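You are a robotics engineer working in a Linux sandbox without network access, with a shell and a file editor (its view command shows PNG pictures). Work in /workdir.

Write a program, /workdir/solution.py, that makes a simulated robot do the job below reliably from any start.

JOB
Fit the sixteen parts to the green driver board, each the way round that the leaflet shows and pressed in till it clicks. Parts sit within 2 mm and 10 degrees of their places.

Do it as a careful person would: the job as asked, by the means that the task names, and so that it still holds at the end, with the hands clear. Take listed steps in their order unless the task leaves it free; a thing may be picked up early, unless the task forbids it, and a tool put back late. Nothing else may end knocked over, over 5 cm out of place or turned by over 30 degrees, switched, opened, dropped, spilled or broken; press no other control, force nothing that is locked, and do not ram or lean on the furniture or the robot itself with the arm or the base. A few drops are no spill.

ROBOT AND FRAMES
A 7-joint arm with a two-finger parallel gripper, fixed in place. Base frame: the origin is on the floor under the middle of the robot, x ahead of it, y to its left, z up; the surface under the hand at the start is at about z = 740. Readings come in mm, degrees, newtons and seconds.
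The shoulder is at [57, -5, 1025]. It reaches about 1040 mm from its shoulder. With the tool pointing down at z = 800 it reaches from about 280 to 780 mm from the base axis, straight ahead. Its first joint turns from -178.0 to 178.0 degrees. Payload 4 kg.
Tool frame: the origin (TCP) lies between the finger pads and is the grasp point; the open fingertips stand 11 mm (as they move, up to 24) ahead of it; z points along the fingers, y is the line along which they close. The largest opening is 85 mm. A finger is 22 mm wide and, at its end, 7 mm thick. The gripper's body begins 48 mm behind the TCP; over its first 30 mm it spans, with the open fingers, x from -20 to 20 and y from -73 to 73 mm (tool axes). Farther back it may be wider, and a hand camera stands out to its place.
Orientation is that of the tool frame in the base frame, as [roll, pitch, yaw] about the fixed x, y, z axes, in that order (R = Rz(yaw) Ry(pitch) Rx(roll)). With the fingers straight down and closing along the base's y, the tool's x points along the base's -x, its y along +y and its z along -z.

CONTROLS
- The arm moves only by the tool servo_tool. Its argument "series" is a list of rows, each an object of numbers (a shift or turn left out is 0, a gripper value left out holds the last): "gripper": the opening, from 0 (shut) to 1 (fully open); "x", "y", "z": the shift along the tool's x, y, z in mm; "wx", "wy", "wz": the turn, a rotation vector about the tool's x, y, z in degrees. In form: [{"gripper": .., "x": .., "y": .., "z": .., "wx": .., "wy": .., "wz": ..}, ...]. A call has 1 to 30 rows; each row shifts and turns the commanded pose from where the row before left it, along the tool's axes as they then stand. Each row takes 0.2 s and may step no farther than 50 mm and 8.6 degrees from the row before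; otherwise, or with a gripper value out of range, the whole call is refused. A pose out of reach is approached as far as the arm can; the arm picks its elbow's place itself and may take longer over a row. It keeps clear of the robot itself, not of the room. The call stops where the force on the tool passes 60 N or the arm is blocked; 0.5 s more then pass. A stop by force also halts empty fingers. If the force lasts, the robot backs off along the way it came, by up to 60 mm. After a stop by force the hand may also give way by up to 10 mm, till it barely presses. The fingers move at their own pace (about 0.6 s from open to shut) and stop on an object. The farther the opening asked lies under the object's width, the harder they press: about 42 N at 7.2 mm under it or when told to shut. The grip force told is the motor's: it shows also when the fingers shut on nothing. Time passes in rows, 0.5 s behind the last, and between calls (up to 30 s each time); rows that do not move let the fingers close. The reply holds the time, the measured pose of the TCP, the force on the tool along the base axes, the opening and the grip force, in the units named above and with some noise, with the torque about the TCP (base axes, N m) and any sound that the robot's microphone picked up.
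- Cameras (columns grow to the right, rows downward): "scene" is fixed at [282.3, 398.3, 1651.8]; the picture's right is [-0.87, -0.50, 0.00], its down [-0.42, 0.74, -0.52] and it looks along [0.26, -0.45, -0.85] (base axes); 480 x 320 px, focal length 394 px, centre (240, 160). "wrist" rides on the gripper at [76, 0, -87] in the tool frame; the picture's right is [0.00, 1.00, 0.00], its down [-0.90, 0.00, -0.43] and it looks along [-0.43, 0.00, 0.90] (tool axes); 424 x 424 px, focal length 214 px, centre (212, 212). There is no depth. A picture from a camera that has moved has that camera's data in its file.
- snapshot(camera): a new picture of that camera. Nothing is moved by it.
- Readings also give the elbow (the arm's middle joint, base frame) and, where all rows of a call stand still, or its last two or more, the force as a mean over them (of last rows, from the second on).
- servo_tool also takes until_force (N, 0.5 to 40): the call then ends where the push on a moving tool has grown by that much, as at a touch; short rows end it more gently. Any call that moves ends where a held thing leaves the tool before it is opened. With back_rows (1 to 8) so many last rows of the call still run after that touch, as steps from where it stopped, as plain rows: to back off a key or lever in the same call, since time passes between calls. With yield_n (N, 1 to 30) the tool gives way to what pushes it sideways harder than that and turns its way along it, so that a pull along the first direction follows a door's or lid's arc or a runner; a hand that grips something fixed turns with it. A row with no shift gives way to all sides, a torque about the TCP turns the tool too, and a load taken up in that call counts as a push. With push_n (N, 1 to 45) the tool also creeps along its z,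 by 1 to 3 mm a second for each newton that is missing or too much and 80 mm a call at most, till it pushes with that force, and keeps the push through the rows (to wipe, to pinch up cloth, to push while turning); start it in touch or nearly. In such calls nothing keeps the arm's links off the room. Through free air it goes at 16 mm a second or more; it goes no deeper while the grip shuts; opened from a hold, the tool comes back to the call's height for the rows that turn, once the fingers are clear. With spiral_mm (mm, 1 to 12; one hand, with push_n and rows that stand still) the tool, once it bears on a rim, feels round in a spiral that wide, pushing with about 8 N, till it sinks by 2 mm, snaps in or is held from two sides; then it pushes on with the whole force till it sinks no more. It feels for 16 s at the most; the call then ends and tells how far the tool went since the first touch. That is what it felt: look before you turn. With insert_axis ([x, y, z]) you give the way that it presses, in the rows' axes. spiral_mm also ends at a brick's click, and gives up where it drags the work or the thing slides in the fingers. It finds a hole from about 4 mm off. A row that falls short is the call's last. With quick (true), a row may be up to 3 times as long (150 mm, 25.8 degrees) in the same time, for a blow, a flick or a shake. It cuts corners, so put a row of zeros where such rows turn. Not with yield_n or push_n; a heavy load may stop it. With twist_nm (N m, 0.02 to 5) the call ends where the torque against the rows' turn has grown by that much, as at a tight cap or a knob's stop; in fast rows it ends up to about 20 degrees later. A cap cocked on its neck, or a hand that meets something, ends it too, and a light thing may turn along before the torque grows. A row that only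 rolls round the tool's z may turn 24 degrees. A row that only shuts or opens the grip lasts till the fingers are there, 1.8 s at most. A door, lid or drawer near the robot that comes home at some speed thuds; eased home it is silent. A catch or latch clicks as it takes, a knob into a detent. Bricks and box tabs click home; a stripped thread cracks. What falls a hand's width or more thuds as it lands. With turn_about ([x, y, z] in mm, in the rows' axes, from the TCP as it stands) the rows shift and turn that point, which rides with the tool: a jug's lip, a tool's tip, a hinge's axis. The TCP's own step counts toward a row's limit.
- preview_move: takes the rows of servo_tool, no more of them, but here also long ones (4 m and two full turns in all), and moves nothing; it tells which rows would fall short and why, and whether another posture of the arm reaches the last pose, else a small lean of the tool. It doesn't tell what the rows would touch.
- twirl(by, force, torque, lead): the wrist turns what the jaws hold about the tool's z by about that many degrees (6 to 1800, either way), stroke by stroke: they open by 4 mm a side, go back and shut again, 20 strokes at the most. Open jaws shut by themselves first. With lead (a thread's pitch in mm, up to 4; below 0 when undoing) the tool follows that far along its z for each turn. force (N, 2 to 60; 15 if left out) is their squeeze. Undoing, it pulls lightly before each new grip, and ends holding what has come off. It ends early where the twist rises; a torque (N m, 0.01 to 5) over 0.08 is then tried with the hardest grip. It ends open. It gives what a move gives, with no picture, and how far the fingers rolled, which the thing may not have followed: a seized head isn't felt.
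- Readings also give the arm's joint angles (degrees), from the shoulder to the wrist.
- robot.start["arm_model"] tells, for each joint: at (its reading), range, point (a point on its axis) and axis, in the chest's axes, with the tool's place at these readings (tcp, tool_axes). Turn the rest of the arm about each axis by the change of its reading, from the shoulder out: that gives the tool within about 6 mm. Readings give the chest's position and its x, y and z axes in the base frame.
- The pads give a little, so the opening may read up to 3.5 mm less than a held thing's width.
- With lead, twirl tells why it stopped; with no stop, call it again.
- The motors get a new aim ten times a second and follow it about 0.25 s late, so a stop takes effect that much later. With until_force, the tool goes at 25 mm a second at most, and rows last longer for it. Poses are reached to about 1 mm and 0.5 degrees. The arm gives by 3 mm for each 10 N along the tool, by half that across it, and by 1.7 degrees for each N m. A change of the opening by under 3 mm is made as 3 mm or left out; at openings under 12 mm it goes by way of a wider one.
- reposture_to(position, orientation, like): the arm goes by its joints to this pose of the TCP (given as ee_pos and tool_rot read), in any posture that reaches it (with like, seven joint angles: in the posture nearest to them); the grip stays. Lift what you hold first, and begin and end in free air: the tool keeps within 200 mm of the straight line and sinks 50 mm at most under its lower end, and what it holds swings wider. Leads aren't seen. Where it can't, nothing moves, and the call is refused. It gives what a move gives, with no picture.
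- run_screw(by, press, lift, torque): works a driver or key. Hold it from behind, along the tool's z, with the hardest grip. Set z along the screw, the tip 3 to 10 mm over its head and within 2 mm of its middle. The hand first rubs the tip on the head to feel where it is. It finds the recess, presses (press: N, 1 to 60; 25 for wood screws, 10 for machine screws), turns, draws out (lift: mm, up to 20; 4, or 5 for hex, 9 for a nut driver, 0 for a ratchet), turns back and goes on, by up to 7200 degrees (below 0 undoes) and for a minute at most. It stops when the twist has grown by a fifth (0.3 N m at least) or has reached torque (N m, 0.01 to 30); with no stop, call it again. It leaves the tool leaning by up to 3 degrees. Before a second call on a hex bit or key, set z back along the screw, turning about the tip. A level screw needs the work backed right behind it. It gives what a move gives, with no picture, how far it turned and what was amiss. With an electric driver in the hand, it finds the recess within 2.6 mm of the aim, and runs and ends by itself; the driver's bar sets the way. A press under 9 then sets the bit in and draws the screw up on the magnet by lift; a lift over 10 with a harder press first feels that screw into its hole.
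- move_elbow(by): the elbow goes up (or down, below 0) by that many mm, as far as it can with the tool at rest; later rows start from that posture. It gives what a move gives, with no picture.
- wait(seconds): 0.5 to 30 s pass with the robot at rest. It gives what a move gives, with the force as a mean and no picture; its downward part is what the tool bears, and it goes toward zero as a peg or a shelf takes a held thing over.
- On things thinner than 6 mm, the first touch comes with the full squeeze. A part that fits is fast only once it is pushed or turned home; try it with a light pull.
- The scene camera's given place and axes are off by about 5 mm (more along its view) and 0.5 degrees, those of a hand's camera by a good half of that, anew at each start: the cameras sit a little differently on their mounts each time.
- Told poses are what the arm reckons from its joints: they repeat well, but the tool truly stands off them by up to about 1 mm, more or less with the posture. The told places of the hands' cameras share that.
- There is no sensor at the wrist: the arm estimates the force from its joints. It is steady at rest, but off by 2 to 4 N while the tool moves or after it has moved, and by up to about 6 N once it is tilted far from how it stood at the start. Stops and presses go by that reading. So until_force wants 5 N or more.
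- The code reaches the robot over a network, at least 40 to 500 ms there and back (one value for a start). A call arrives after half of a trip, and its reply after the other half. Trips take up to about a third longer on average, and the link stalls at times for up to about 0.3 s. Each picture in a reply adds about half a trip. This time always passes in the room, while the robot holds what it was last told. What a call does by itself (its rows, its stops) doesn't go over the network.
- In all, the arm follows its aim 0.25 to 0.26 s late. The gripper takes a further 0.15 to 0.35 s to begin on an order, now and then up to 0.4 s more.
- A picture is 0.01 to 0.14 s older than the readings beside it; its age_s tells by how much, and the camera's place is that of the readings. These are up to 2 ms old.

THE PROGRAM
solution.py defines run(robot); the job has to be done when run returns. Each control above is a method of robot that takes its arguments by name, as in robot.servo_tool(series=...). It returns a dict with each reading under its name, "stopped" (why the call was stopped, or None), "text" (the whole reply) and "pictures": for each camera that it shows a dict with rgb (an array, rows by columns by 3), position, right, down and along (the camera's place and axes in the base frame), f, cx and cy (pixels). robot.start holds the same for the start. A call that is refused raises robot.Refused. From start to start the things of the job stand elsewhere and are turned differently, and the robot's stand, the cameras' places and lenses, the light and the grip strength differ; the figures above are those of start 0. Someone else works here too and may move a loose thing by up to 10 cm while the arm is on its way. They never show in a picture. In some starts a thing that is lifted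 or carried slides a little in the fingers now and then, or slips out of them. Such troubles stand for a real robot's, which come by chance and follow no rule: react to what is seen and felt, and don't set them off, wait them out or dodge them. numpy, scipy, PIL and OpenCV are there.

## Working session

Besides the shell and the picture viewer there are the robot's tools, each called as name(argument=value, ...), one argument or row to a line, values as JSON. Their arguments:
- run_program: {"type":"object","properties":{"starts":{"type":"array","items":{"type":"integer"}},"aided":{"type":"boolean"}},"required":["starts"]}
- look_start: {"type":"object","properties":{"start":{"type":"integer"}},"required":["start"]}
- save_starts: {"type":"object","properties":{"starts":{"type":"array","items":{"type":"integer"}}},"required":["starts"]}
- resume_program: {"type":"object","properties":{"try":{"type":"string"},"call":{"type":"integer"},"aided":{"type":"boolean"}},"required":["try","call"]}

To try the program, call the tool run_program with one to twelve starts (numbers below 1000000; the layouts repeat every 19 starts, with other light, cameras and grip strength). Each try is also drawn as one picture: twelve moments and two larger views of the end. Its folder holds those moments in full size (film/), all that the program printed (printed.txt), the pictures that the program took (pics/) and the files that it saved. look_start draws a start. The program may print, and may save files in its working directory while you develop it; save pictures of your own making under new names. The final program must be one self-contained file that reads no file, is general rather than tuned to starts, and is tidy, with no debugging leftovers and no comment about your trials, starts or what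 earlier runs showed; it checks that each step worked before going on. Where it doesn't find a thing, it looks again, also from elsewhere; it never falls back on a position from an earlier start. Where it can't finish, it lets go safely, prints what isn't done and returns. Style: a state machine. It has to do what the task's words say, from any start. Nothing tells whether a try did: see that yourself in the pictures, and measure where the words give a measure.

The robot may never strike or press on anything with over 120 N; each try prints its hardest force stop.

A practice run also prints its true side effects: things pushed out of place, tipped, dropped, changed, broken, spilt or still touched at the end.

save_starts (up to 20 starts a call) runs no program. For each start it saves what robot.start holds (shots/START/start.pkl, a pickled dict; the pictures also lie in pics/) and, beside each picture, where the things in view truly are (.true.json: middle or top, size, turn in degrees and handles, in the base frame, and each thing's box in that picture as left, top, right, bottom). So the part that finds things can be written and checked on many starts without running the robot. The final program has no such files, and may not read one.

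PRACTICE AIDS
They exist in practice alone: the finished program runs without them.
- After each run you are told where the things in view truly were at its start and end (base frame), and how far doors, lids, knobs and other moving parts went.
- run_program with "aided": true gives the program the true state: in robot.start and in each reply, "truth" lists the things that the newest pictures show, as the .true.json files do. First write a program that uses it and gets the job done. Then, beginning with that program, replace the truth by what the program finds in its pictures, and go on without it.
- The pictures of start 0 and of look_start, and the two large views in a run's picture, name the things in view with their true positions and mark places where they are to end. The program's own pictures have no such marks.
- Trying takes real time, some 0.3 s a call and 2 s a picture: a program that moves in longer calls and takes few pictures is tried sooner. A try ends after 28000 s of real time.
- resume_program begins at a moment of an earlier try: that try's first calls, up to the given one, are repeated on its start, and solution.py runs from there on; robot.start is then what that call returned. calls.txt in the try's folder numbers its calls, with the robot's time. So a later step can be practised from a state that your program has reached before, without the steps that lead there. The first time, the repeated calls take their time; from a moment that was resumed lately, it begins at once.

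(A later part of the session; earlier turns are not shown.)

```bash
cd /workdir; cat src/a_head.py src/d_fit.py src/e_board.py
```

```text
import collections
import contextlib
import functools
import itertools
import math

import cv2
import numpy as np
from scipy import ndimage, optimize, spatial
from scipy.spatial.transform import Rotation

cv2.setNumThreads(1)


# --------------------------------------------------------------------------- geometry

X, Y, Z = np.eye(3)


def turn(vector):
    """Rotation matrix of a rotation vector in degrees."""
    return cv2.Rodrigues(np.radians(np.asarray(vector, float)))[0]


def turn_of(matrix):
    """Rotation vector, in degrees, of a rotation matrix."""
    return Rotation.from_matrix(matrix).as_rotvec(degrees=True)


def unit(vector):
    return vector / np.linalg.norm(vector)


def angle_between(a, b):
    return math.degrees(math.acos(np.clip(unit(a) @ unit(b), -1, 1)))


def swing(a, b):
    """The shortest rotation that takes direction a to direction b."""
    axis = np.cross(a, b)
    if np.linalg.norm(axis) < 1e-6:
        axis = np.cross(a, X if abs(unit(a)[0]) < 0.9 else Y)
    return turn(unit(axis) * angle_between(a, b))


def skew(v):
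    return np.array([[0, -v[2], v[1]], [v[2], 0, -v[0]], [-v[1], v[0], 0]])


class Pose:
    """A rigid frame: axes as the columns of R, origin t in mm."""

    def __init__(self, R=None, t=(0, 0, 0)):
        self.R = np.eye(3) if R is None else np.asarray(R, float)
        self.t = np.asarray(t, float)

    def __matmul__(self, other):
        if isinstance(other, Pose):
            return Pose(self.R @ other.R, self.R @ other.t + self.t)
        return np.asarray(other, float) @ self.R.T + self.t

    def inv(self):
        return Pose(self.R.T, -self.R.T @ self.t)

    def shifted(self, shift):
        return Pose(self.R, self.t + shift)

    def nudged(self, twist):
        """Shifted by twist[:3] and turned about its own origin by twist[3:] (radians, outer axes)."""
        return Pose(turn(np.degrees(twist[3:])) @ self.R, self.t + twist[:3])

    def angle_to(self, other):
        return math.degrees(math.acos(np.clip((np.sum(self.R * other.R) - 1) / 2, -1, 1)))


CORNERS = np.array(list(itertools.product((0, 1), repeat=3)), bool)


def corners(lo, hi):
    return np.where(CORNERS, np.asarray(hi, float)[..., None, :], np.asarray(lo, float)[..., None, :])


# --------------------------------------------------------------------------- pictures and pose fitting

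CAMERA_IN_TOOL = Pose(np.array([[0, 1, 0], [-0.9026, 0, -0.4305], [-0.4305, 0, 0.9026]]).T, (76, 0, -87))
PALETTE = np.array(list(COLOURS.values()), "f4")


def pad_tip(gap):
    """How far the fingertips stand ahead of the TCP at this opening."""
    return 24.0 - 57.2 + math.sqrt(57.2 ** 2 - (gap / 2 - 5.5) ** 2)


def pad_shape(gap):
    """The two finger pads in the tool frame, as they show in pictures."""
    g, x, z = gap / 2, (-10.95, 9.55), (pad_tip(gap) - 36.4, pad_tip(gap) - 0.4)
    return Shape(pair(lambda s: [Solid("black", x, (s * g, s * (g + 2.25)), z), Solid("grey", x, (s * (g + 2.25), s * (g + 7.8)), z)]))


def link_shape(gap):
    """The links behind the pads and the palm, as far as the wrist camera can see them."""
    g, tip = gap / 2, pad_tip(gap)
    return Shape([Solid("black", 20, 40, (-70, -46)),
                  *pair(lambda s: [Solid("black", 8, (s * (g + 7.6), s * (g + 15)), (tip - 45, tip - 7)),
                                   Solid("black", 20, (s * (g + 2), s * (g + 30)), (tip - 55, tip - 36)),
                                   Solid("black", 20, (s * g / 2, s * 75), (-70, tip - 46))])])


@functools.lru_cache(64)
def finger_depths(gap, mount, f, size):
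    """The depth of the gripper in each pixel of a wrist picture."""
    lens = Lens(CAMERA_IN_TOOL @ mount, f, size)
    return np.minimum(*(shape(gap).draw(lens, Pose(), (0, 0, *size))[1] for shape in (pad_shape, link_shape)))


class Lens:
    """A pinhole camera."""

    def __init__(self, camera, f, size):
        self.camera, self.f, self.size, self.centre = camera, f, size, np.array(size) / 2

    def project(self, points):
        q = (points - self.camera.t) @ self.camera.R
        return q[..., :2] / np.maximum(q[..., 2:], 1e-3) * self.f + self.centre, q[..., 2]

    def rays(self, uv):
        """Directions, of depth 1, through these pixel positions."""
        xy = (np.asarray(uv, float) - self.centre) / self.f
        return xy @ self.camera.R[:, :2].T + self.camera.R[:, 2]

    def on_level(self, uv, z):
        rays = self.rays(uv)
        return self.camera.t + rays * (z - self.camera.t[2]) / rays[..., 2:]


class View(Lens):
    """A wrist picture; mount is the camera's true pose in its told frame."""

    def __init__(self, picture, gap, mount=Pose()):
        u, _, vt = np.linalg.svd(np.c_[picture["right"], picture["down"], picture["along"]])
        self.told, self.rgb = Pose(u @ vt, picture["position"]), np.asarray(picture["rgb"])
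        super().__init__(self.told, picture["f"], self.rgb.shape[1::-1])
        self.centre = np.array([picture["cx"], picture["cy"]])
        self.tool, self.gap = self.told @ CAMERA_IN_TOOL.inv(), gap
        self.remount(mount)

    def remount(self, mount):
        self.mount, self.camera = mount, self.told @ mount
        self.fingers = finger_depths(round(self.gap), mount, self.f, self.size)

    def nearest(self, bodies, window, fingers=True):
        """The depth, in a window, of the nearest of the fingers and these shapes at their poses."""
        depth = self.fingers[window[1]:window[3], window[0]:window[2]] + (0 if fingers else np.inf)
        for shape, pose in bodies:
            if shape.may_cover(self, pose, window):
                depth = np.minimum(depth, shape.draw(self, pose, window)[1])
        return depth


def blur(image, sigma):
    return cv2.GaussianBlur(image, (0, 0), sigma, borderType=cv2.BORDER_REPLICATE).reshape(image.shape)


def grow(mask, pixels):
    disc = cv2.getStructuringElement(cv2.MORPH_ELLIPSE, (2 * pixels + 1,) * 2)
    return cv2.dilate(mask.astype("u1"), disc) > 0


class Patch:
    """A shape drawn over its part of a picture, with the colours of faces and backdrop fitted to the picture."""

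    LENS_BLUR = 0.45

    def __init__(self, view, shape, pose, window, others=(), soft=0.7, fine=2, stiffness=1.0, fingers=True):
        left, top, right, bottom = self.window = window
        self.view, self.shape, self.pose, self.fine = view, shape, pose, fine
        self.sigma = math.hypot(soft, self.LENS_BLUR)
        crop = np.s_[top:bottom, left:right]
        raw = view.rgb[crop].astype("f4")
        self.seen = blur(raw, soft)
        reach = int(round(1 + 1.5 * soft))

        label, depth = shape.draw(view, pose, window, fine)
        self.faces = np.unique(label[label >= 0])
        self.shares = self.spread(label)
        self.cover = self.shares.sum(2)
        depth = depth.reshape(bottom - top, fine, right - left, fine).min((1, 3))
        body = np.isfinite(depth)
        self.depth = np.where(body, depth, cv2.erode(depth, np.ones((2 * reach + 3,) * 2, "u1")))

        other = view.nearest(others, window, fingers)
        hidden = grow(other < np.where(body, depth - 0.5, self.depth + 12), reach - 1)
        self.used = grow(body, reach) & ~hidden & np.isfinite(self.depth)
        self.shown = float(self.cover[~hidden].sum())
        if self.shown < 12:
            return

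        outside = (~grow(body, reach - 1) & ~hidden).astype("f4")[..., None]
        sums = np.dstack([raw * outside, outside])
        sums = blur(sums, 1.3 * soft + 0.3) + 0.01 * blur(sums, 3 * soft + 1) + 1e-5 * sums.mean((0, 1))
        self.backdrop = sums[..., :3] / (sums[..., 3:] + 1e-12)

        shares = self.shares[self.used]
        target = (self.seen - (1 - self.cover[..., None]) * self.backdrop)[self.used]
        nominal = PALETTE[shape.material[self.faces]]
        nominal = nominal * (0.85 + 0.15 * (shape.normals[self.faces] @ pose.R[2]))[:, None].astype("f4")
        guess = shares @ nominal
        nominal *= np.clip((guess * target).sum() / ((guess * guess).sum() + 1e-6), 0.6, 2)
        self.solver = np.linalg.inv(shares.T @ shares + stiffness * np.eye(len(nominal), dtype="f4"))
        self.colours = self.solver @ (shares.T @ target + stiffness * nominal)
        self.error = target - shares @ self.colours
        self.weight = 1 / (1 + (self.error ** 2).sum(1) / 30 ** 2)
        self.misfit = -float(np.log(self.weight).mean())

    def spread(self, label):
        """The share that each visible face has in each pixel, blurred like the picture."""
        rows, columns = np.nonzero(label >= 0)
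        height, width, count = label.shape[0] // self.fine, label.shape[1] // self.fine, max(len(self.faces), 1)
        face = np.minimum(np.searchsorted(self.faces, label[rows, columns]), count - 1)
        index = (rows // self.fine * width + columns // self.fine) * count + face
        shares = np.bincount(index, minlength=height * width * count).astype("f4") / self.fine ** 2
        return blur(shares.reshape(height, width, count), self.sigma)

    def slopes(self):
        """How the drawn pixels change with a twist of the pose: an array of pixels x colours x 6."""
        painted = self.shares @ self.colours
        rows, columns = np.nonzero(self.used)
        gradient = []
        for dx, dy in ((1, 0), (0, 1)):
            of_paint, of_cover = (cv2.Sobel(a, cv2.CV_32F, dx, dy, ksize=1, scale=0.5)[rows, columns] for a in (painted, self.cover))
            gradient.append(of_paint - of_cover[:, None] * self.backdrop[rows, columns])
        view, depth = self.view, self.depth[rows, columns][:, None]
        uv = np.c_[columns + self.window[0], rows + self.window[1]] + 0.5
        xy = (uv - view.centre) / view.f
        arm = view.camera.t + view.rays(uv) * depth - self.pose.t
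        self.centre = self.pose.t + arm.mean(0)
        slopes = 0
        for axis in (0, 1):
            shift = (view.camera.R[:, axis] - xy[:, axis:axis + 1] * view.camera.R[:, 2]) * view.f / depth
            slopes = slopes - gradient[axis][:, :, None] * np.hstack([shift, np.cross(arm, shift)])[:, None, :]
        return slopes

    def equations(self):
        """Normal equations of the twist, scaled so that their inverse is roughly a covariance."""
        slopes, shares = self.slopes().reshape(-1, 18), self.shares[self.used]
        slopes = slopes - shares @ (self.solver @ (shares.T @ slopes))
        weighted = (slopes * (self.weight / 30 ** 2)[:, None]).reshape(-1, 6)
        return weighted.T @ slopes.reshape(-1, 6), weighted.T @ self.error.ravel()


def patch_of(view, shape, pose, others=(), soft=0.7, **options):
    window = shape.window(view, pose, int(4 + 3 * soft))
    if window is None:
        return None
    patch = Patch(view, shape, pose, window, others, soft, **options)
    return patch if patch.shown >= 12 else None


def lever(origin, point):
    """Turns a twist about origin into the same twist about point."""
    matrix = np.eye(6)
    matrix[:3, 3:] = -skew(point - origin)
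    return matrix


# --------------------------------------------------------------------------- finding the board

TABLE, TRAY, FOAM, BOARD_TOP = 740.0, 749.0, 755.0, 773.0
BOARD_MISFIT = 0.5
CELL = 4.0
FIELD = np.stack(np.meshgrid(np.arange(240, 1040, CELL), np.arange(-680, 800, CELL), indexing="ij"), -1)


def tones(rgb):
    """Log brightness and the two log colour ratios (red and blue against green)."""
    logs = np.log(np.asarray(rgb, "f4") + 14)
    return np.stack([logs.mean(-1), logs[..., 0] - logs[..., 1], logs[..., 2] - logs[..., 1]], -1)


def sample(image, uv):
    return cv2.remap(image, (uv - 0.5).astype("f4"), None, cv2.INTER_LINEAR)


def from_above(views, z, test):
    """For each cell of the field at height z, the share of the views in which its colour passes the test."""
    votes = weights = 1e-3
    for view in views:
        uv, depth = view.project(np.dstack([FIELD, np.full(FIELD.shape[:2], z)]))
        clear = (~grow(np.isfinite(view.fingers), 6)).astype("f4")
        weight = sample(clear, uv) * (depth > 50) * (200 / np.maximum(depth, 50)) ** 2
        votes = votes + weight * sample(test(tones(blur(view.rgb, 1))).astype("f4"), uv)
        weights = weights + weight
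    return (votes / (weights + 0.02)).astype("f4")


def best_match(image, boxes, yaws, reach):
    """Where a pattern of weighted rectangles (weight, x, y, half x, half y) fits the field best: place, yaw, score."""
    steps = np.arange(-(reach // CELL), reach // CELL + 1) * CELL
    grid = np.stack(np.meshgrid(steps, steps, indexing="ij"), -1)
    best = (None, None, -math.inf)
    for yaw in yaws:
        local, pattern = grid @ turn(yaw * Z)[:2, :2], 0
        for weight, *box in boxes:
            pattern = pattern + weight * np.clip((box[2:] - np.abs(local - box[:2])) / CELL + 0.5, 0, 1).prod(-1)
        scores = cv2.filter2D(image, -1, pattern.astype("f4"), borderType=cv2.BORDER_CONSTANT) / np.maximum(pattern, 0).sum()
        cell = np.unravel_index(scores.argmax(), scores.shape)
        if scores[cell] > best[2]:
            best = (FIELD[cell], yaw, scores[cell])
    return best


def is_green(tone):
    return (tone[..., 1] < -0.15) & (tone[..., 2] < -0.1)


def spot_board(views):
    """The rough pose of the board, from its green with the sockets as holes in it; None if it is not in the views."""
    green = from_above(views, BOARD_TOP - 5, is_green)
    boxes = [(2, 0, 0, 108, 70), (-1, 0, 0, 122, 84)]
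    boxes += [(-3, *s.mouth.t[:2], *s.shape.hi[:2]) for s in SOCKETS if s.kind != "plug"]
    _, yaw, _ = best_match(green, boxes, range(0, 360, 6), 150)
    place, yaw, score = best_match(green, boxes, yaw + np.arange(-4, 5), 150)
    return Pose(turn(yaw * Z), (*place, BOARD_TOP)) if score > 0.3 else None


def sockets_in_view(view, board):
    """The sockets whose middles the view shows, the nearest first."""
    uv, depth = view.project(board @ np.array([s.mouth.t for s in SOCKETS]))
    inside = ((uv > 0) & (uv < view.size)).all(1) & (depth < 300)
    return [SOCKETS[i] for i in np.argsort(depth) if inside[i] and view.fingers[int(uv[i, 1]), int(uv[i, 0])] > depth[i]]


def outline_equations(view, board, socket, fitted, others, reach=14):
    """Normal equations of a socket's twist from where its outline matches a hole in the green, within reach pixels."""
    pose = board @ socket.mouth
    bodies = [(socket.shape, pose)] + ([(SHAPES[socket.kind], board @ fitted[socket])] if socket in fitted else [])
    window = socket.shape.window(view, pose, 2 * reach)
    if window is None or socket.kind == "plug":
        return None
    crop = np.s_[window[1]:window[3], window[0]:window[2]]
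    body = np.any([shape.draw(view, at, window)[0] >= 0 for shape, at in bodies], 0)
    clear = ~grow(np.isfinite(view.nearest(others, window)), 3)
    if (body & clear).sum() < 0.6 * body.sum() or not body.any():
        return None
    holes = np.where(is_green(tones(blur(view.rgb[crop], 0.8))), -1, 1) * clear
    pattern = 2.0 * body - grow(body, 4)
    scores = cv2.matchTemplate(np.pad(holes, reach).astype("f4"), pattern.astype("f4"), cv2.TM_CCORR)
    scores = blur(scores, 1.2)
    offset = np.array(np.unravel_index(scores.argmax(), scores.shape))[::-1] - reach
    uv, depth = view.project(pose.t)
    xy = (uv - view.centre) / view.f
    slopes = np.hstack([(view.camera.R[:, :2] - np.outer(view.camera.R[:, 2], xy)).T * view.f / depth, np.zeros((2, 3))])
    return slopes, offset


def fit_board(views, board, softs, fitted={}, others=(), calibrate=False, limit=10):
    """Refines the board's pose and, if asked, the camera's mount. Gives the pose, the mount and the mean misfit.

    Each entry of softs is one step: a blur for a fit of the sockets' faces, or None for a match of their outlines.
    fitted maps a socket to the pose of its part on the board, and others are the shapes and poses of things in the way.
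    """
    mount, misfits = views[0].mount, [1.0]
    for soft in softs:
        prior = np.diag([0.05] * 3 + [300.0] * 3 + ([0.05] * 3 + [1e4] * 3) * calibrate)
        bodies = [(SHAPES[s.kind], board @ pose) for s, pose in fitted.items()] + list(others)
        matrix, vector, misfits, rows, offsets = prior.copy(), np.zeros(len(prior)), [1.0], [], []
        for view in views:
            sockets = sorted(sockets_in_view(view, board), key=lambda s: s in fitted)
            for socket in sockets[:limit] if soft else sockets:
                pose = board @ socket.mouth
                chain = lever(board.t, pose.t)
                if calibrate:
                    chain = np.hstack([chain, -lever(view.camera.t, pose.t) @ np.kron(np.eye(2), view.told.R)])
                if soft is None:
                    if match := outline_equations(view, board, socket, fitted, others):
                        rows.append(match[0] @ chain)
                        offsets.append(match[1])
                elif patch := patch_of(view, socket.shape, pose, bodies, soft, stiffness=2 + 4 * soft ** 2):
                    a, b = patch.equations()
                    matrix += chain.T @ a @ chain
                    vector += chain.T @ b
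                    misfits.append(patch.misfit)
            if calibrate and soft and view in views[:5]:
                pads = patch_of(view, pad_shape(view.gap), view.tool, [(link_shape(view.gap), view.tool)], soft, stiffness=2 + 4 * soft ** 2, fingers=False)
                chain = np.hstack([np.zeros((6, 6)), -lever(view.camera.t, view.tool.t) @ np.kron(np.eye(2), view.told.R)])
                a, b = pads.equations()
                matrix += chain.T @ a @ chain
                vector += chain.T @ b
        step = np.linalg.solve(matrix, vector)
        for scale in (8, 4, 2, 1.5, 1.5) if rows else ():
            weights = 1 / (1 + ((offsets - np.array(rows) @ step) ** 2).sum(1) / scale ** 2)
            step = np.linalg.solve(prior + np.einsum("n,nij,nik->jk", weights, rows, rows), np.einsum("n,nij,ni->j", weights, rows, offsets))
        board = board.nudged(step[:6])
        if calibrate:
            mount = mount.nudged(step[6:])
            for view in views:
                view.remount(mount)
    return board, mount, float(np.median(misfits))
```

```bash
cd /workdir; cat src/c_things.py src/g_parts.py
```

```text
# --------------------------------------------------------------------------- the parts and the board
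#
# A part's origin lies at its pin tips, and its axes are those of the board when it is fitted as the leaflet shows.
# The board's x runs to the right and its y up in the leaflet's view from above; z = 0 is the top of the sockets.

def pair(make):
    return [solid for side in (1, -1) for solid in make(side)]


def header(length, row, reach, count):
    """The two pin rows under a module, along x."""
    return pair(lambda s: [Solid("black", length, (s * row - 1.27, s * row + 1.27), (6, 8.5)),
                           Solid("gold", reach, (s * row - 0.35, s * row + 0.35), (0, 10.6), pins=(count, 0.8))])


def fuse(colour):
    return [Solid(colour, 9.4, 1.75, (6.1, 17.6)), Solid(colour, 9.4, 2.4, (17.6, 19)),
            Solid("metal", 7.3, 0.35, (0, 6.1), pins=(2, 5.2))]


SHAPES = {kind: Shape(solids) for kind, solids in {
    "controller": [Solid("blue", 21.7, 9, (8.4, 10.1)), *header(18.65, 7.6, 16.7, 14),
                   Solid("metal", (-23.8, -14.4), 4, (10.1, 13.8)), Solid("black", 4.75, 4.75, (10.1, 11.2), "diamond"),
                   Solid("white", (8, 12.1), 1.85, (10.1, 12.1)), Solid("black", (15.15, 18.85), 2.75, (10.1, 11.3))],
    "chip": [Solid("black", 17.8, 6.9, (6, 10.2)), Solid("white", (-16.1, -10.9), 2.6, (9.8, 10.6), "round"),
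             Solid("metal", (-7.2, 14.2), 1.1, (9.8, 10.5), pins=(11, 1.3)),
             *pair(lambda s: [Solid("metal", 16.7, (s * 7.7, s * 8.1), (0, 6), pins=(14, 0.9)),
                              Solid("metal", 17.1, (s * 6.9, s * 8.1), (5.4, 8.6), pins=(14, 1.4))])],
    "capacitor": [Solid("navy", 7.8, 7.8, (6, 29.6), "round"), Solid("metal", 6.4, 6.4, (28, 29.8), "round"),
                  Solid("white", (-4.8, 8.1), 6.45, (6.1, 29.55), "round"), Solid("white", (3.8, 7.5), 2.8, (28, 29.9)),
                  Solid("metal", 4.1, 0.45, (0, 6), pins=(2, 0.7))],
    "power module": [Solid("maroon", 21.15, 10.15, (8.5, 10.35)), *header(18.65, 8.8, 16.8, 14),
                     Solid("metal", (-20.05, -12.05), 4, (10.35, 20), "round"), Solid("black", (-10.5, -1.3), 4.4, (10.35, 14.2)),
                     Solid("black", (1, 13.05), 5.8, (10.35, 17)), Solid("blue", (14.8, 19.6), 4.65, (10.35, 20.1))],
    "driver": [Solid("purple", 7.55, 10.05, (8.45, 10.25)), Solid("gold", 4.7, (-0.45, 9.35), (10.25, 20.6)),
               Solid("white", 2.1, (-8.8, -4.6), (10.25, 12.1), "round"),
               *pair(lambda s: [Solid("black", (s * 5.1, s * 7.55), 9.9, (6, 8.45)),
                                Solid("gold", (s * 5.9, s * 6.65), 8.3, (0, 10.6), pins=(8, 0.9))])],
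    "plug": [Solid("green", 7.8, (-7.35, 5.3), (6.1, 19.7)), Solid("green", 6.8, 3.8, (0, 6.1)),
             Solid("black", 6.8, (-7.6, -7.3), (9, 15.9), pins=(3, 3.6)),
             *[Solid("metal", (x - 1.5, x + 1.5), (-3, 0), (18.7, 20.1), "round") for x in (-5, 0, 5)]],
    "relay": [Solid("orange", 14.2, 6.25, (9.2, 31.7)), Solid("black", 14.2, 6.25, (6.2, 9.2)),
              *pair(lambda s: [Solid("metal", 11, (s * 3.65, s * 4.15), (0, 6.2), pins=(4, 2.6))])],
    "yellow fuse": fuse("yellow"),
    "red fuse": fuse("red"),
}.items()}


def twins(kind):
    """The turns of a part after which it looks and fits the same."""
    return [np.eye(3), turn(180 * Z)] if kind in ("relay", "yellow fuse", "red fuse") else [np.eye(3)]


def socket_shape(colour, x, y, bar=0.0):
    """An open box of these half sizes, with a bar between its two grooves."""
    solids = [Solid("gold", x - 2.4, y - 2.4, (-6.9, -6.4))]
    for outer, inner, top in ((0, 1.25, 0), (1.25, 2.4, -0.6)):
        solids += pair(lambda s: [Solid(colour, x - outer, (s * (y - outer), s * (y - inner)), (-6.9, top)),
                                  Solid(colour, (s * (x - outer), s * (x - inner)), y - inner, (-6.9, top))])
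    if bar:
        solids.append(Solid(colour, *((x - 2.4, bar) if x > y else (bar, y - 2.4)), (-6.9, 0)))
    return Shape(solids)


class Socket:
    """A place on the board for one kind of part."""

    def __init__(self, kind, x, y, shape):
        self.kind, self.shape = kind, shape
        self.mouth, self.home = Pose(t=(x, y, 0)), Pose(t=(x, y, -6))


BOARD_SHAPE = Shape([Solid("grey", (-124, 126), 80, (-24, -13)), Solid("green", (-107, 109), 70, (-13, -7))])
COLUMNS = (-89, -49, -9, 31)
SOCKETS = [
    Socket("controller", -81, 44, socket_shape("black", 21.75, 11.05, 5.65)),
    Socket("chip", -25, 44, socket_shape("black", 20.4, 11.1, 5.65)),
    Socket("capacitor", 85, 46, socket_shape("black", 7, 3.5)),
    Socket("power module", 33, 44, socket_shape("black", 21.8, 12.45, 6.95)),
    *[Socket("driver", x, -10, socket_shape("black", 9.9, 12.95, 4.45)) for x in COLUMNS],
    *[Socket("plug", x, -54, socket_shape("green", 9.85, 6.8)) for x in COLUMNS],
    Socket("yellow fuse", 95, 14, socket_shape("yellow", 10.2, 3.7)),
    Socket("red fuse", 67, 14, socket_shape("red", 10.2, 3.7)),
    *[Socket("relay", 81, y, socket_shape("black", 13.75, 7.3, 1.95)) for y in (-18, -54)],
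]
# --------------------------------------------------------------------------- finding the parts

TONE_LOW, TONE_STEP, TONE_BINS = np.float32([2.6, -1.4, -1.8]), np.float32([0.1, 0.05, 0.05]), (32, 64, 64)
RANDOM = np.random.default_rng(0)


def tone_bins(rgb):
    cell = np.clip(((tones(rgb) - TONE_LOW) / TONE_STEP).astype("i4"), 0, np.subtract(TONE_BINS, 1))
    return (cell[..., 0] * TONE_BINS[1] + cell[..., 1]) * TONE_BINS[2] + cell[..., 2]


def tone_counts(bins, sigma):
    counts = np.bincount(bins.ravel(), minlength=math.prod(TONE_BINS)).astype("f4")
    return ndimage.gaussian_filter(counts.reshape(TONE_BINS), sigma, truncate=3).ravel()


@functools.cache
def tone_spread(colour, count=60000):
    """How often a colour shows in each tone: under shade, glare, colour cast and blur with its neighbours."""
    rng = np.random.default_rng(0)
    lit = colour * np.exp(rng.normal(-0.03, 0.3, (count, 1)) + rng.normal(0, 0.045, (count, 3)))
    glare = np.where(rng.random((count, 1)) < 0.1, rng.uniform(0, 220, (count, 1)), rng.exponential(10, (count, 1)))
    rgb = (lit ** 2.2 + glare ** 2.2) ** (1 / 2.2)
    share = rng.uniform(0, 0.4, (count, 1)) * (rng.random((count, 1)) < 0.25)
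    rgb += share * (rng.uniform(20, 200, (count, 1)) * np.exp(rng.normal(0, 0.15, (count, 3))) - rgb)
    return tone_counts(tone_bins(np.clip(rgb + rng.normal(0, 2, (count, 3)), 0, 255)), (0.8, 1.2, 1.2)) / count


def plain_areas(view, pixels):
    """The pixels of smooth areas that are larger than any part."""
    tone = blur(tones(view.rgb), 1)
    slope = sum(cv2.Sobel(tone, cv2.CV_32F, dx, dy, ksize=1, scale=0.5) ** 2 for dx, dy in ((1, 0), (0, 1))).sum(2)
    smooth = slope < max(0.03 ** 2, 5 * np.median(slope))
    _, labels = cv2.connectedComponents(cv2.erode(smooth.astype("u1"), np.ones((3, 3), "u1")), connectivity=4)
    depth = (view.camera.t[2] - TRAY) / np.maximum(-view.rays(pixels)[..., 2], 0.3)
    areas = np.bincount(labels.ravel(), ((depth / view.f) ** 2).ravel())
    return grow((labels > 0) & (areas > 1800)[labels], 1)


MAT, WOOD, CLOTH = (98, 98, 98), (200, 160, 108), (45, 120, 175)
REGION_COLOURS = [[MAT, WOOD], [MAT, WOOD, CLOTH], [(160, 176, 188)], [(230, 168, 172)], [(95, 96, 100), COLOURS["black"]], [(60, 116, 74)],
                  [(200, 190, 160), (120, 114, 98), (70, 68, 62)]]


class Evidence:
    """For each pixel of a view and each material, the log odds that it shows that material rather than what should be there.

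    The ground falls into regions: open table, the rest of the room, tray, foam, the board's base, its green top and the label.
    The odds are kept as levels of one byte.
    """

    ZERO, SCALE = 128, 50

    def __init__(self, view, ground, board, bodies):
        self.view, whole = view, (0, 0, *view.size)
        bins = tone_bins(view.rgb)
        pixels = np.dstack(np.meshgrid(*(np.arange(n) + 0.5 for n in view.size)))
        region = np.where(ground.is_open(view.on_level(pixels, TABLE + 5)) & (view.rays(pixels)[..., 2] < 0), 0, 1)
        for shape, pose, numbers in ((TRAY_SHAPE, ground.tray, (2, 3)), (LABEL_SHAPE, ground.tray, (6, 6)), (BOARD_SHAPE, board, (4, 5))):
            label = shape.draw(view, pose, whole)[0]
            region = np.where(label < 0, region, np.where(label < FACES, *numbers))
        known, nearest = np.full(bins.shape, -1), np.full(bins.shape, np.inf, "f4")
        for shape, pose in bodies:
            if window := shape.window(view, pose, 1):
                crop = np.s_[window[1]:window[3], window[0]:window[2]]
                label, depth = shape.draw(view, pose, window)
                known[crop] = np.where(depth < nearest[crop], shape.material[label], known[crop])
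                nearest[crop] = np.minimum(nearest[crop], depth)
        self.blind = grow(np.isfinite(view.fingers), 2)
        plain = plain_areas(view, pixels) & ~self.blind
        expected = 0
        for number, colours in enumerate(REGION_COLOURS):
            chosen = bins[(region == number) & ~self.blind & (known < 0) & (plain | (number in (1, 4, 5)))]
            spread = np.mean([tone_spread(colour) for colour in colours], 0)
            if len(chosen) > 200:
                spread = 0.1 * spread + 0.9 * (tone_counts(chosen, (1.2, 0.8, 0.8)) + 1500 * spread) / (len(chosen) + 1500)
            expected = expected + blur((region == number).astype("f4"), 2) * spread[bins]
        likely = np.array([tone_spread(colour)[bins] for colour in COLOURS.values()])
        for number in np.unique(known[known >= 0]):
            expected = np.maximum(expected, 1.5 * likely[number] * grow(known == number, 1))
        anything = likely.mean(0) + 1e-9
        odds = np.log((0.87 * likely + (0.03 * anything + 0.1 * expected)) / (0.9 * expected + 0.1 * anything))
        odds = np.minimum(odds, np.where(plain, np.float32(0), np.float32(2.3)))
        odds[:, self.blind] = 0
        odds[:, [0, -1]] = odds[:, :, [0, -1]] = 0
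        self.levels, self.softened = (odds * self.SCALE + (self.ZERO + 0.5)).astype("u1"), {}

    def soft(self, sigma):
        if sigma not in self.softened:
            self.softened[sigma] = np.array([blur(levels, sigma) for levels in self.levels])
        return self.softened[sigma]

    @classmethod
    def odds(cls, levels):
        return (levels - np.float32(cls.ZERO)) / cls.SCALE


def sphere(count):
    z, bearing = 1 - (2 * np.arange(count) + 1) / count, np.arange(count) * math.pi * (3 - math.sqrt(5))
    return np.c_[np.sqrt(1 - z * z) * np.cos(bearing), np.sqrt(1 - z * z) * np.sin(bearing), z]


SIGHT_LINES = sphere(200)


@functools.cache
def skin(kind, count=360):
    """For each line of sight: points on the part's visible surface, their materials and the area that they cover."""
    shape, points, materials, areas = SHAPES[kind], [], [], []
    for line in SIGHT_LINES:
        lens = Lens(Pose(swing(Z, -line), shape.middle + 300 * line), 300 * 28 / shape.radius, (56, 56))
        label, depth = shape.draw(lens, Pose(), (0, 0, 56, 56))
        rows, columns = np.nonzero(label >= 0)
        chosen = (np.arange(count) * 0.618034 % 1 * len(rows)).astype(int)
        areas.append(len(rows) * (shape.radius / 28) ** 2)
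        rows, columns = rows[chosen], columns[chosen]
        points.append(lens.camera.t + lens.rays(np.c_[columns, rows] + 0.5) * depth[rows, columns, None] - shape.middle)
        materials.append(shape.material[label[rows, columns]])
    return np.array(points, "f4").transpose(0, 2, 1), np.array(materials, "i4"), np.array(areas)


def support(kind, evidences, axes, middles, sigma, count):
    """The log odds, times mm^2 and as a mean over the views, for the part with these axes and middles."""
    points, materials, areas = skin(kind)
    total = 0
    for evidence in evidences:
        view = evidence.view
        line = (np.einsum("nij,ni->nj", axes, view.camera.t - middles) @ SIGHT_LINES.T).argmax(1)
        q = (view.camera.R.T @ axes).astype("f4") @ points[line, :, :count] + ((middles - view.camera.t) @ view.camera.R).astype("f4")[..., None]
        scale = np.float32(view.f) / np.maximum(q[:, 2], 1)
        u, v = (np.clip((q[:, i] * scale + np.float32(view.centre[i])).astype("i4"), 0, view.size[i] - 1) for i in (0, 1))
        levels = evidence.soft(sigma).take((materials[line, :count] * view.size[1] + v) * view.size[0] + u)
        total = total + evidence.odds(levels.mean(1)) * areas[line]
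    return total / len(evidences)


@functools.cache
def rests(kind):
    """The directions, in the part's frame, that can point down while it rests on a level ground."""
    shape, downs = SHAPES[kind], []
    for plane in sorted(shape.hull.equations, key=lambda e: -(e[:3] @ shape.middle + e[3])):
        foot = shape.middle - (plane[:3] @ shape.middle + plane[3]) * plane[:3]
        if (shape.hull.equations @ np.append(foot, 1)).max() < 0.6 and all(angle_between(plane[:3], d) > 30 for d in downs):
            downs.append(plane[:3])
    return np.array(downs)


CUBE_TURNS = Rotation.create_group("O").as_matrix()


def strain(kind, axes, middles, relief):
    """The share of their support that poses lose by floating, sinking in or not resting on a face."""
    if relief is None:
        return np.zeros(len(axes))
    shape = SHAPES[kind]
    tips = (shape.tips - shape.middle) @ axes.transpose(0, 2, 1) + middles[:, None]
    floor = relief.under(tips)
    level = np.ptp(floor, axis=1) < 1
    gap = np.abs((tips[..., 2] - floor).min(1))
    lean = np.degrees(np.arccos(np.minimum(-axes[:, 2] @ rests(kind).T, 1).max(1)))
    if kind == "capacitor":
        lean = np.minimum(lean, np.degrees(np.arcsin(np.minimum(np.abs(axes[:, 2, 2]), 1))))
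    return np.where(level, 0.02, 0.008) * np.clip(gap - 0.7, 0, 5) + np.where(level, 0.008, 0.001) * np.clip(lean - 1, 0, 15)


def climb(kind, evidences, relief, axes, middles, stages):
    """Random hill climbing on many poses at once. Gives the distinct ones, the best first, with their scores."""
    for parents, shift, angle, sigma, count in stages:
        axes, middles = axes[:parents], middles[:parents]
        for _ in range(2):
            children = 5 + 150 // len(axes)
            noise = RANDOM.normal(size=(len(axes), children, 6)) * (np.arange(children) > 0)[:, None]
            noise[:, ::2, 2:5] *= 0.2
            tried_axes = Rotation.from_rotvec(noise[..., 3:].reshape(-1, 3) * angle, degrees=True).as_matrix() @ np.repeat(axes, children, 0)
            tried_middles = (middles[:, None] + noise[..., :3] * shift).reshape(-1, 3)
            scores = support(kind, evidences, tried_axes, tried_middles, sigma, count)
            scores -= np.abs(scores) * strain(kind, tried_axes, tried_middles, relief)
            best = scores.reshape(-1, children).argmax(1) + children * np.arange(len(axes))
            best = best[np.argsort(-scores[best])]
            axes, middles, scores = tried_axes[best], tried_middles[best], scores[best]
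        likeness = np.max([np.einsum("aij,bij->ab", axes, axes @ twin) for twin in twins(kind)], 0)
        alike = np.triu(likeness > 1 + 2 * math.cos(math.radians(14)), 1).any(0)
        axes, middles, scores = axes[~alike], middles[~alike], scores[~alike]
    return axes, middles, scores


def settled(kind, axes, middles, relief):
    """The middles at which parts with these axes touch the relief."""
    tips = (SHAPES[kind].tips - SHAPES[kind].middle) @ axes.transpose(0, 2, 1) + middles[:, None]
    return middles - np.clip(relief.clearance(tips), -30, 30)[:, None] * Z


def search(kind, evidences, place, relief):
    """Likely axes and middles of this kind of part near a place, the best first, with their scores."""
    axes = np.array([turn(yaw * Z) @ swing(down, -Z) for down in rests(kind) for yaw in range(0, 360, 24)])
    middles = settled(kind, axes, np.tile(place, (len(axes), 1)), relief)
    return climb(kind, evidences, relief, axes, middles, ((200, 4, 6, 2.5, 40), (50, 3, 9, 2.5, 55), (24, 2, 8, 1.2, 89), (12, 1.2, 5, 1.2, 89)))


def locate(kind, evidences, axes, middles, relief, others):
    """Tries the best poses of a search every way round and fits them to the views. Gives sightings, the best first."""
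    shape, views = SHAPES[kind], [evidence.view for evidence in evidences]
    turns = [turn(roll * Z) @ flip for roll in range(0, 360, 30) for flip in (np.eye(3), turn(180 * X))] if kind == "capacitor" else CUBE_TURNS
    turned, places = (axes[:2, None] @ turns).reshape(-1, 3, 3), np.repeat(middles[:2], len(turns), 0)
    axes, middles = np.vstack([axes, turned]), np.vstack([middles, (places + settled(kind, turned, places, relief)) / 2])
    axes, middles, scores = climb(kind, evidences, relief, axes, middles, ((99, 1.2, 4, 1.2, 89), (28, 0.8, 4, 0.6, 144), (20, 0.4, 2, 0.6, 144)))
    poses = [Pose(R, t - R @ shape.middle) for R, t, score in zip(axes, middles, scores) if score >= scores[0] - 0.2 * abs(scores[0])]
    for count, softs in ((12, (1.6, 1.1, 0.8)), (3, (1.4, 1.0, 0.8, 0.7, 0.7))):
        sightings = [Sighting(kind, *refine(kind, views, pose, others, softs), evidences, relief) for pose in poses[:count]]
        sightings.sort(key=lambda s: -s.rating)
        poses = [s.pose for i, s in enumerate(sightings) if not any(s.matches(other) for other in sightings[:i])]
    return sightings


class Sighting:
    """A part as the pictures show it: its pose, how well that is known and how well it fits."""

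    def __init__(self, kind, pose, information, misfit, evidences, relief):
        self.kind, self.pose, self.information, self.misfit = kind, pose, information, misfit
        self.shape, self.middle, self.views = SHAPES[kind], pose @ SHAPES[kind].middle, [e.view for e in evidences]
        self.support = float(support(kind, evidences, pose.R[None], self.middle[None], 0.6, 360)[0])
        self.rating = self.support * (1 - strain(kind, pose.R[None], self.middle[None], relief)[0] / 2) * (0.2 / (misfit + 0.03)) ** 0.25

    def stands_out(self):
        """The share of the part's pixels whose colours are rare in its surroundings."""
        shares = [0.0]
        for view in self.views:
            if window := self.shape.window(view, self.pose, 9):
                crop = np.s_[window[1]:window[3], window[0]:window[2]]
                body, clear = self.shape.draw(view, self.pose, window)[0] >= 0, np.isinf(view.fingers[crop])
                tone = tones(blur(view.rgb[crop], 0.7)) / np.float32([0.14, 0.07, 0.07])
                inner, outer = (tone[mask & clear][::3] for mask in (body, grow(body, 8) & ~grow(body, 3)))
                if min(len(inner), len(outer)) > 10:
                    shares.append(((spatial.distance.cdist(inner, outer) < 1).mean(1) < 0.04).mean())
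        return sum(shares) / max(len(shares) - 1, 1)

    def is_real(self):
        return self.support > 0.1 * skin(self.kind)[2].mean() and self.stands_out() > 0.42

    def overlaps(self, other):
        return any((a.shape.hull.equations @ np.append(a.pose.inv() @ b.middle, 1)).max() < 2 for a, b in ((self, other), (other, self)))

    def matches(self, other, angle=14):
        return min(self.pose.angle_to(other.pose @ Pose(twin)) for twin in twins(self.kind)) < angle


def refine(kind, views, pose, others=(), softs=(1.6, 1.2, 0.9, 0.7, 0.7), prior=None, wary=False):
    """Fits the part's faces to the views. Gives the pose, its information matrix and the misfit.

    prior is a pose and its information matrix, for twists about that pose's origin.
    A wary fit does not trust what a view tells about distance and lean, which shading falsifies.
    """
    for soft in softs:
        matrix, vector, misfits = np.diag([0.3] * 3 + [60.0] * 3), np.zeros(6), []
        if prior:
            matrix = matrix + prior[1]
            vector += prior[1] @ np.r_[prior[0].t - pose.t, np.radians(turn_of(prior[0].R @ pose.R.T))]
        for view in views:
            if patch := patch_of(view, SHAPES[kind], pose, others, soft, stiffness=1 + 3 * soft ** 2):
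                a, b = patch.equations()
                if wary:
                    sight = Pose(swing(Z, patch.centre - view.camera.t), patch.centre)
                    damping = np.eye(6) + a @ np.linalg.inv(information(sight, pose.t, (0.1, 0.1, 3), (5, 5, 0.5)))
                    a, b = np.linalg.solve(damping, a), np.linalg.solve(damping, b)
                matrix, vector = matrix + a, vector + b
                misfits.append(patch.misfit)
        pose = pose.nudged(np.linalg.solve(matrix, vector))
    return pose, matrix, float(np.mean(misfits or [9]))


def information(frame, origin, shifts, angles):
    """The information matrix, for twists about origin, of these deviations along and about the axes of frame."""
    chain = np.kron(np.eye(2), frame.R.T) @ lever(origin, frame.t)
    return chain.T @ np.diag(1 / np.r_[shifts, np.radians(angles)] ** 2) @ chain


def lead(sightings):
    """By what share the best sighting beats the next one that lies another way round."""
    best = sightings[0]
    return 1 - max([s.rating for s in sightings if not s.matches(best, 25)] + [0]) / max(best.rating, 1)


def in_hand(kind, evidence, hold, others):
    """The sighting of a part between the pads that is expected at hold, and whether it sits elsewhere."""
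    shape, view, tool = SHAPES[kind], evidence.view, evidence.view.tool
    pads, expected = Pose(t=(0, 0, pad_tip(view.gap) - 4)), tool @ hold

    def fitted(pose, shift, slide, angle, wary):
        spread = np.linalg.inv(information(tool @ pads, pose.t, (shift, 0.3, shift), (1, angle, 1)))
        sliding = np.r_[slide * (Z - tool.R[2, 1] * tool.R[:, 1]), 0, 0, 0]
        rolling = lever(pose @ shape.middle, pose.t) @ np.r_[0, 0, 0, pose.R[:, 2]] * 0.15 * (kind == "capacitor")
        prior = (pose, np.linalg.inv(spread + np.outer(sliding, sliding) + np.outer(rolling, rolling)))
        return Sighting(kind, *refine(kind, [view], pose, others, (1.6, 1.2, 0.9, 0.7, 0.7, 0.7), prior, wary), [evidence], None)

    near, options = fitted(expected, 1, 1, 4, False), []
    flips = [turn(roll * Z) for roll in range(0, 360, 30)] if kind == "capacitor" else [np.eye(3)]
    for flip in flips:
        noise = RANDOM.normal(size=(1600 // len(flips), 3)) * RANDOM.uniform(0.2, 1, (1600 // len(flips), 1))
        spins = Rotation.from_rotvec(np.outer(noise[:, 1] * 25, Y), degrees=True).as_matrix()
        axes = tool.R @ spins @ hold.R @ flip
        middles = tool @ (spins @ (hold @ shape.middle - pads.t) + pads.t + noise * (3.5, 0, 3.5))
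        scores = support(kind, [evidence], axes, middles, 1.2, 144)
        options.append((scores.max(), Pose(axes[scores.argmax()], middles[scores.argmax()] - axes[scores.argmax()] @ shape.middle)))
    best = max((fitted(pose, 2, 2, 8, False) for _, pose in sorted(options, key=lambda o: -o[0])[:3]), key=lambda s: s.rating)
    if best.rating < near.rating + 0.15 * max(abs(near.rating), 0.5 * skin(kind)[2].mean()) or best.misfit > near.misfit:
        best = near
    if best.pose.angle_to(expected) > 11 or np.linalg.norm(best.middle - expected @ shape.middle) > 5:
        return best, True
    return fitted(expected, 0.3, 1.2, 1.2, True), False


@functools.cache
def main_materials(kind):
    shares = np.bincount(skin(kind)[1].ravel()) / skin(kind)[1].size
    return np.nonzero(shares > 0.1)[0]


def showing(evidences, place, count):
    """The nearest views that show this place."""
    found = []
    for evidence in evidences:
        uv, depth = evidence.view.project(place)
        if depth > 40 and ((uv > 8) & (uv + 8 < evidence.view.size)).all() and not evidence.blind[int(uv[1]), int(uv[0])]:
            found.append((np.linalg.norm(place - evidence.view.camera.t), evidence))
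    return [evidence for _, evidence in sorted(found, key=lambda f: f[0])[:count]]


def spot_parts(evidences, wanted, ground, relief, is_new):
    """Rough sightings of the wanted kinds of part (a count for each) that are not yet explained in the views."""
    field = np.dstack([FIELD, relief.under(FIELD) + 6])
    projections = [evidence.view.project(field) for evidence in evidences]
    weights = [sample((~e.blind).astype("f4"), uv) * (depth > 40) * (200 / np.maximum(depth, 150)) ** 3 for e, (uv, depth) in zip(evidences, projections)]
    options = []
    for kind, count in wanted.items():
        odds = sum(weight * sample(blur(e.odds(e.levels[main_materials(kind)].max(0)), 2.5), uv) for e, (uv, _), weight in zip(evidences, projections, weights))
        odds = np.where(ground.open & (sum(weights) > 0.05), odds / (sum(weights) + 0.05), -9).astype("f4")
        peaks = np.argwhere((odds == cv2.dilate(odds, np.ones((7, 7), "u1"))) & (odds > -0.7))
        for cell in sorted(map(tuple, peaks), key=lambda cell: -odds[cell])[:count + 5]:
            if near := showing(evidences, field[cell], 3):
                axes, middles, _ = search(kind, near, field[cell], relief)
                options.append(Sighting(kind, Pose(axes[0], middles[0] - axes[0] @ SHAPES[kind].middle), None, 0.17, near, relief))
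    found = []
    for option in sorted(options, key=lambda s: -s.support):
        room = sum(s.kind == option.kind for s in found) < wanted[option.kind]
        if room and is_new(option) and not any(map(option.overlaps, found)) and option.is_real():
            found.append(option)
    return found
```

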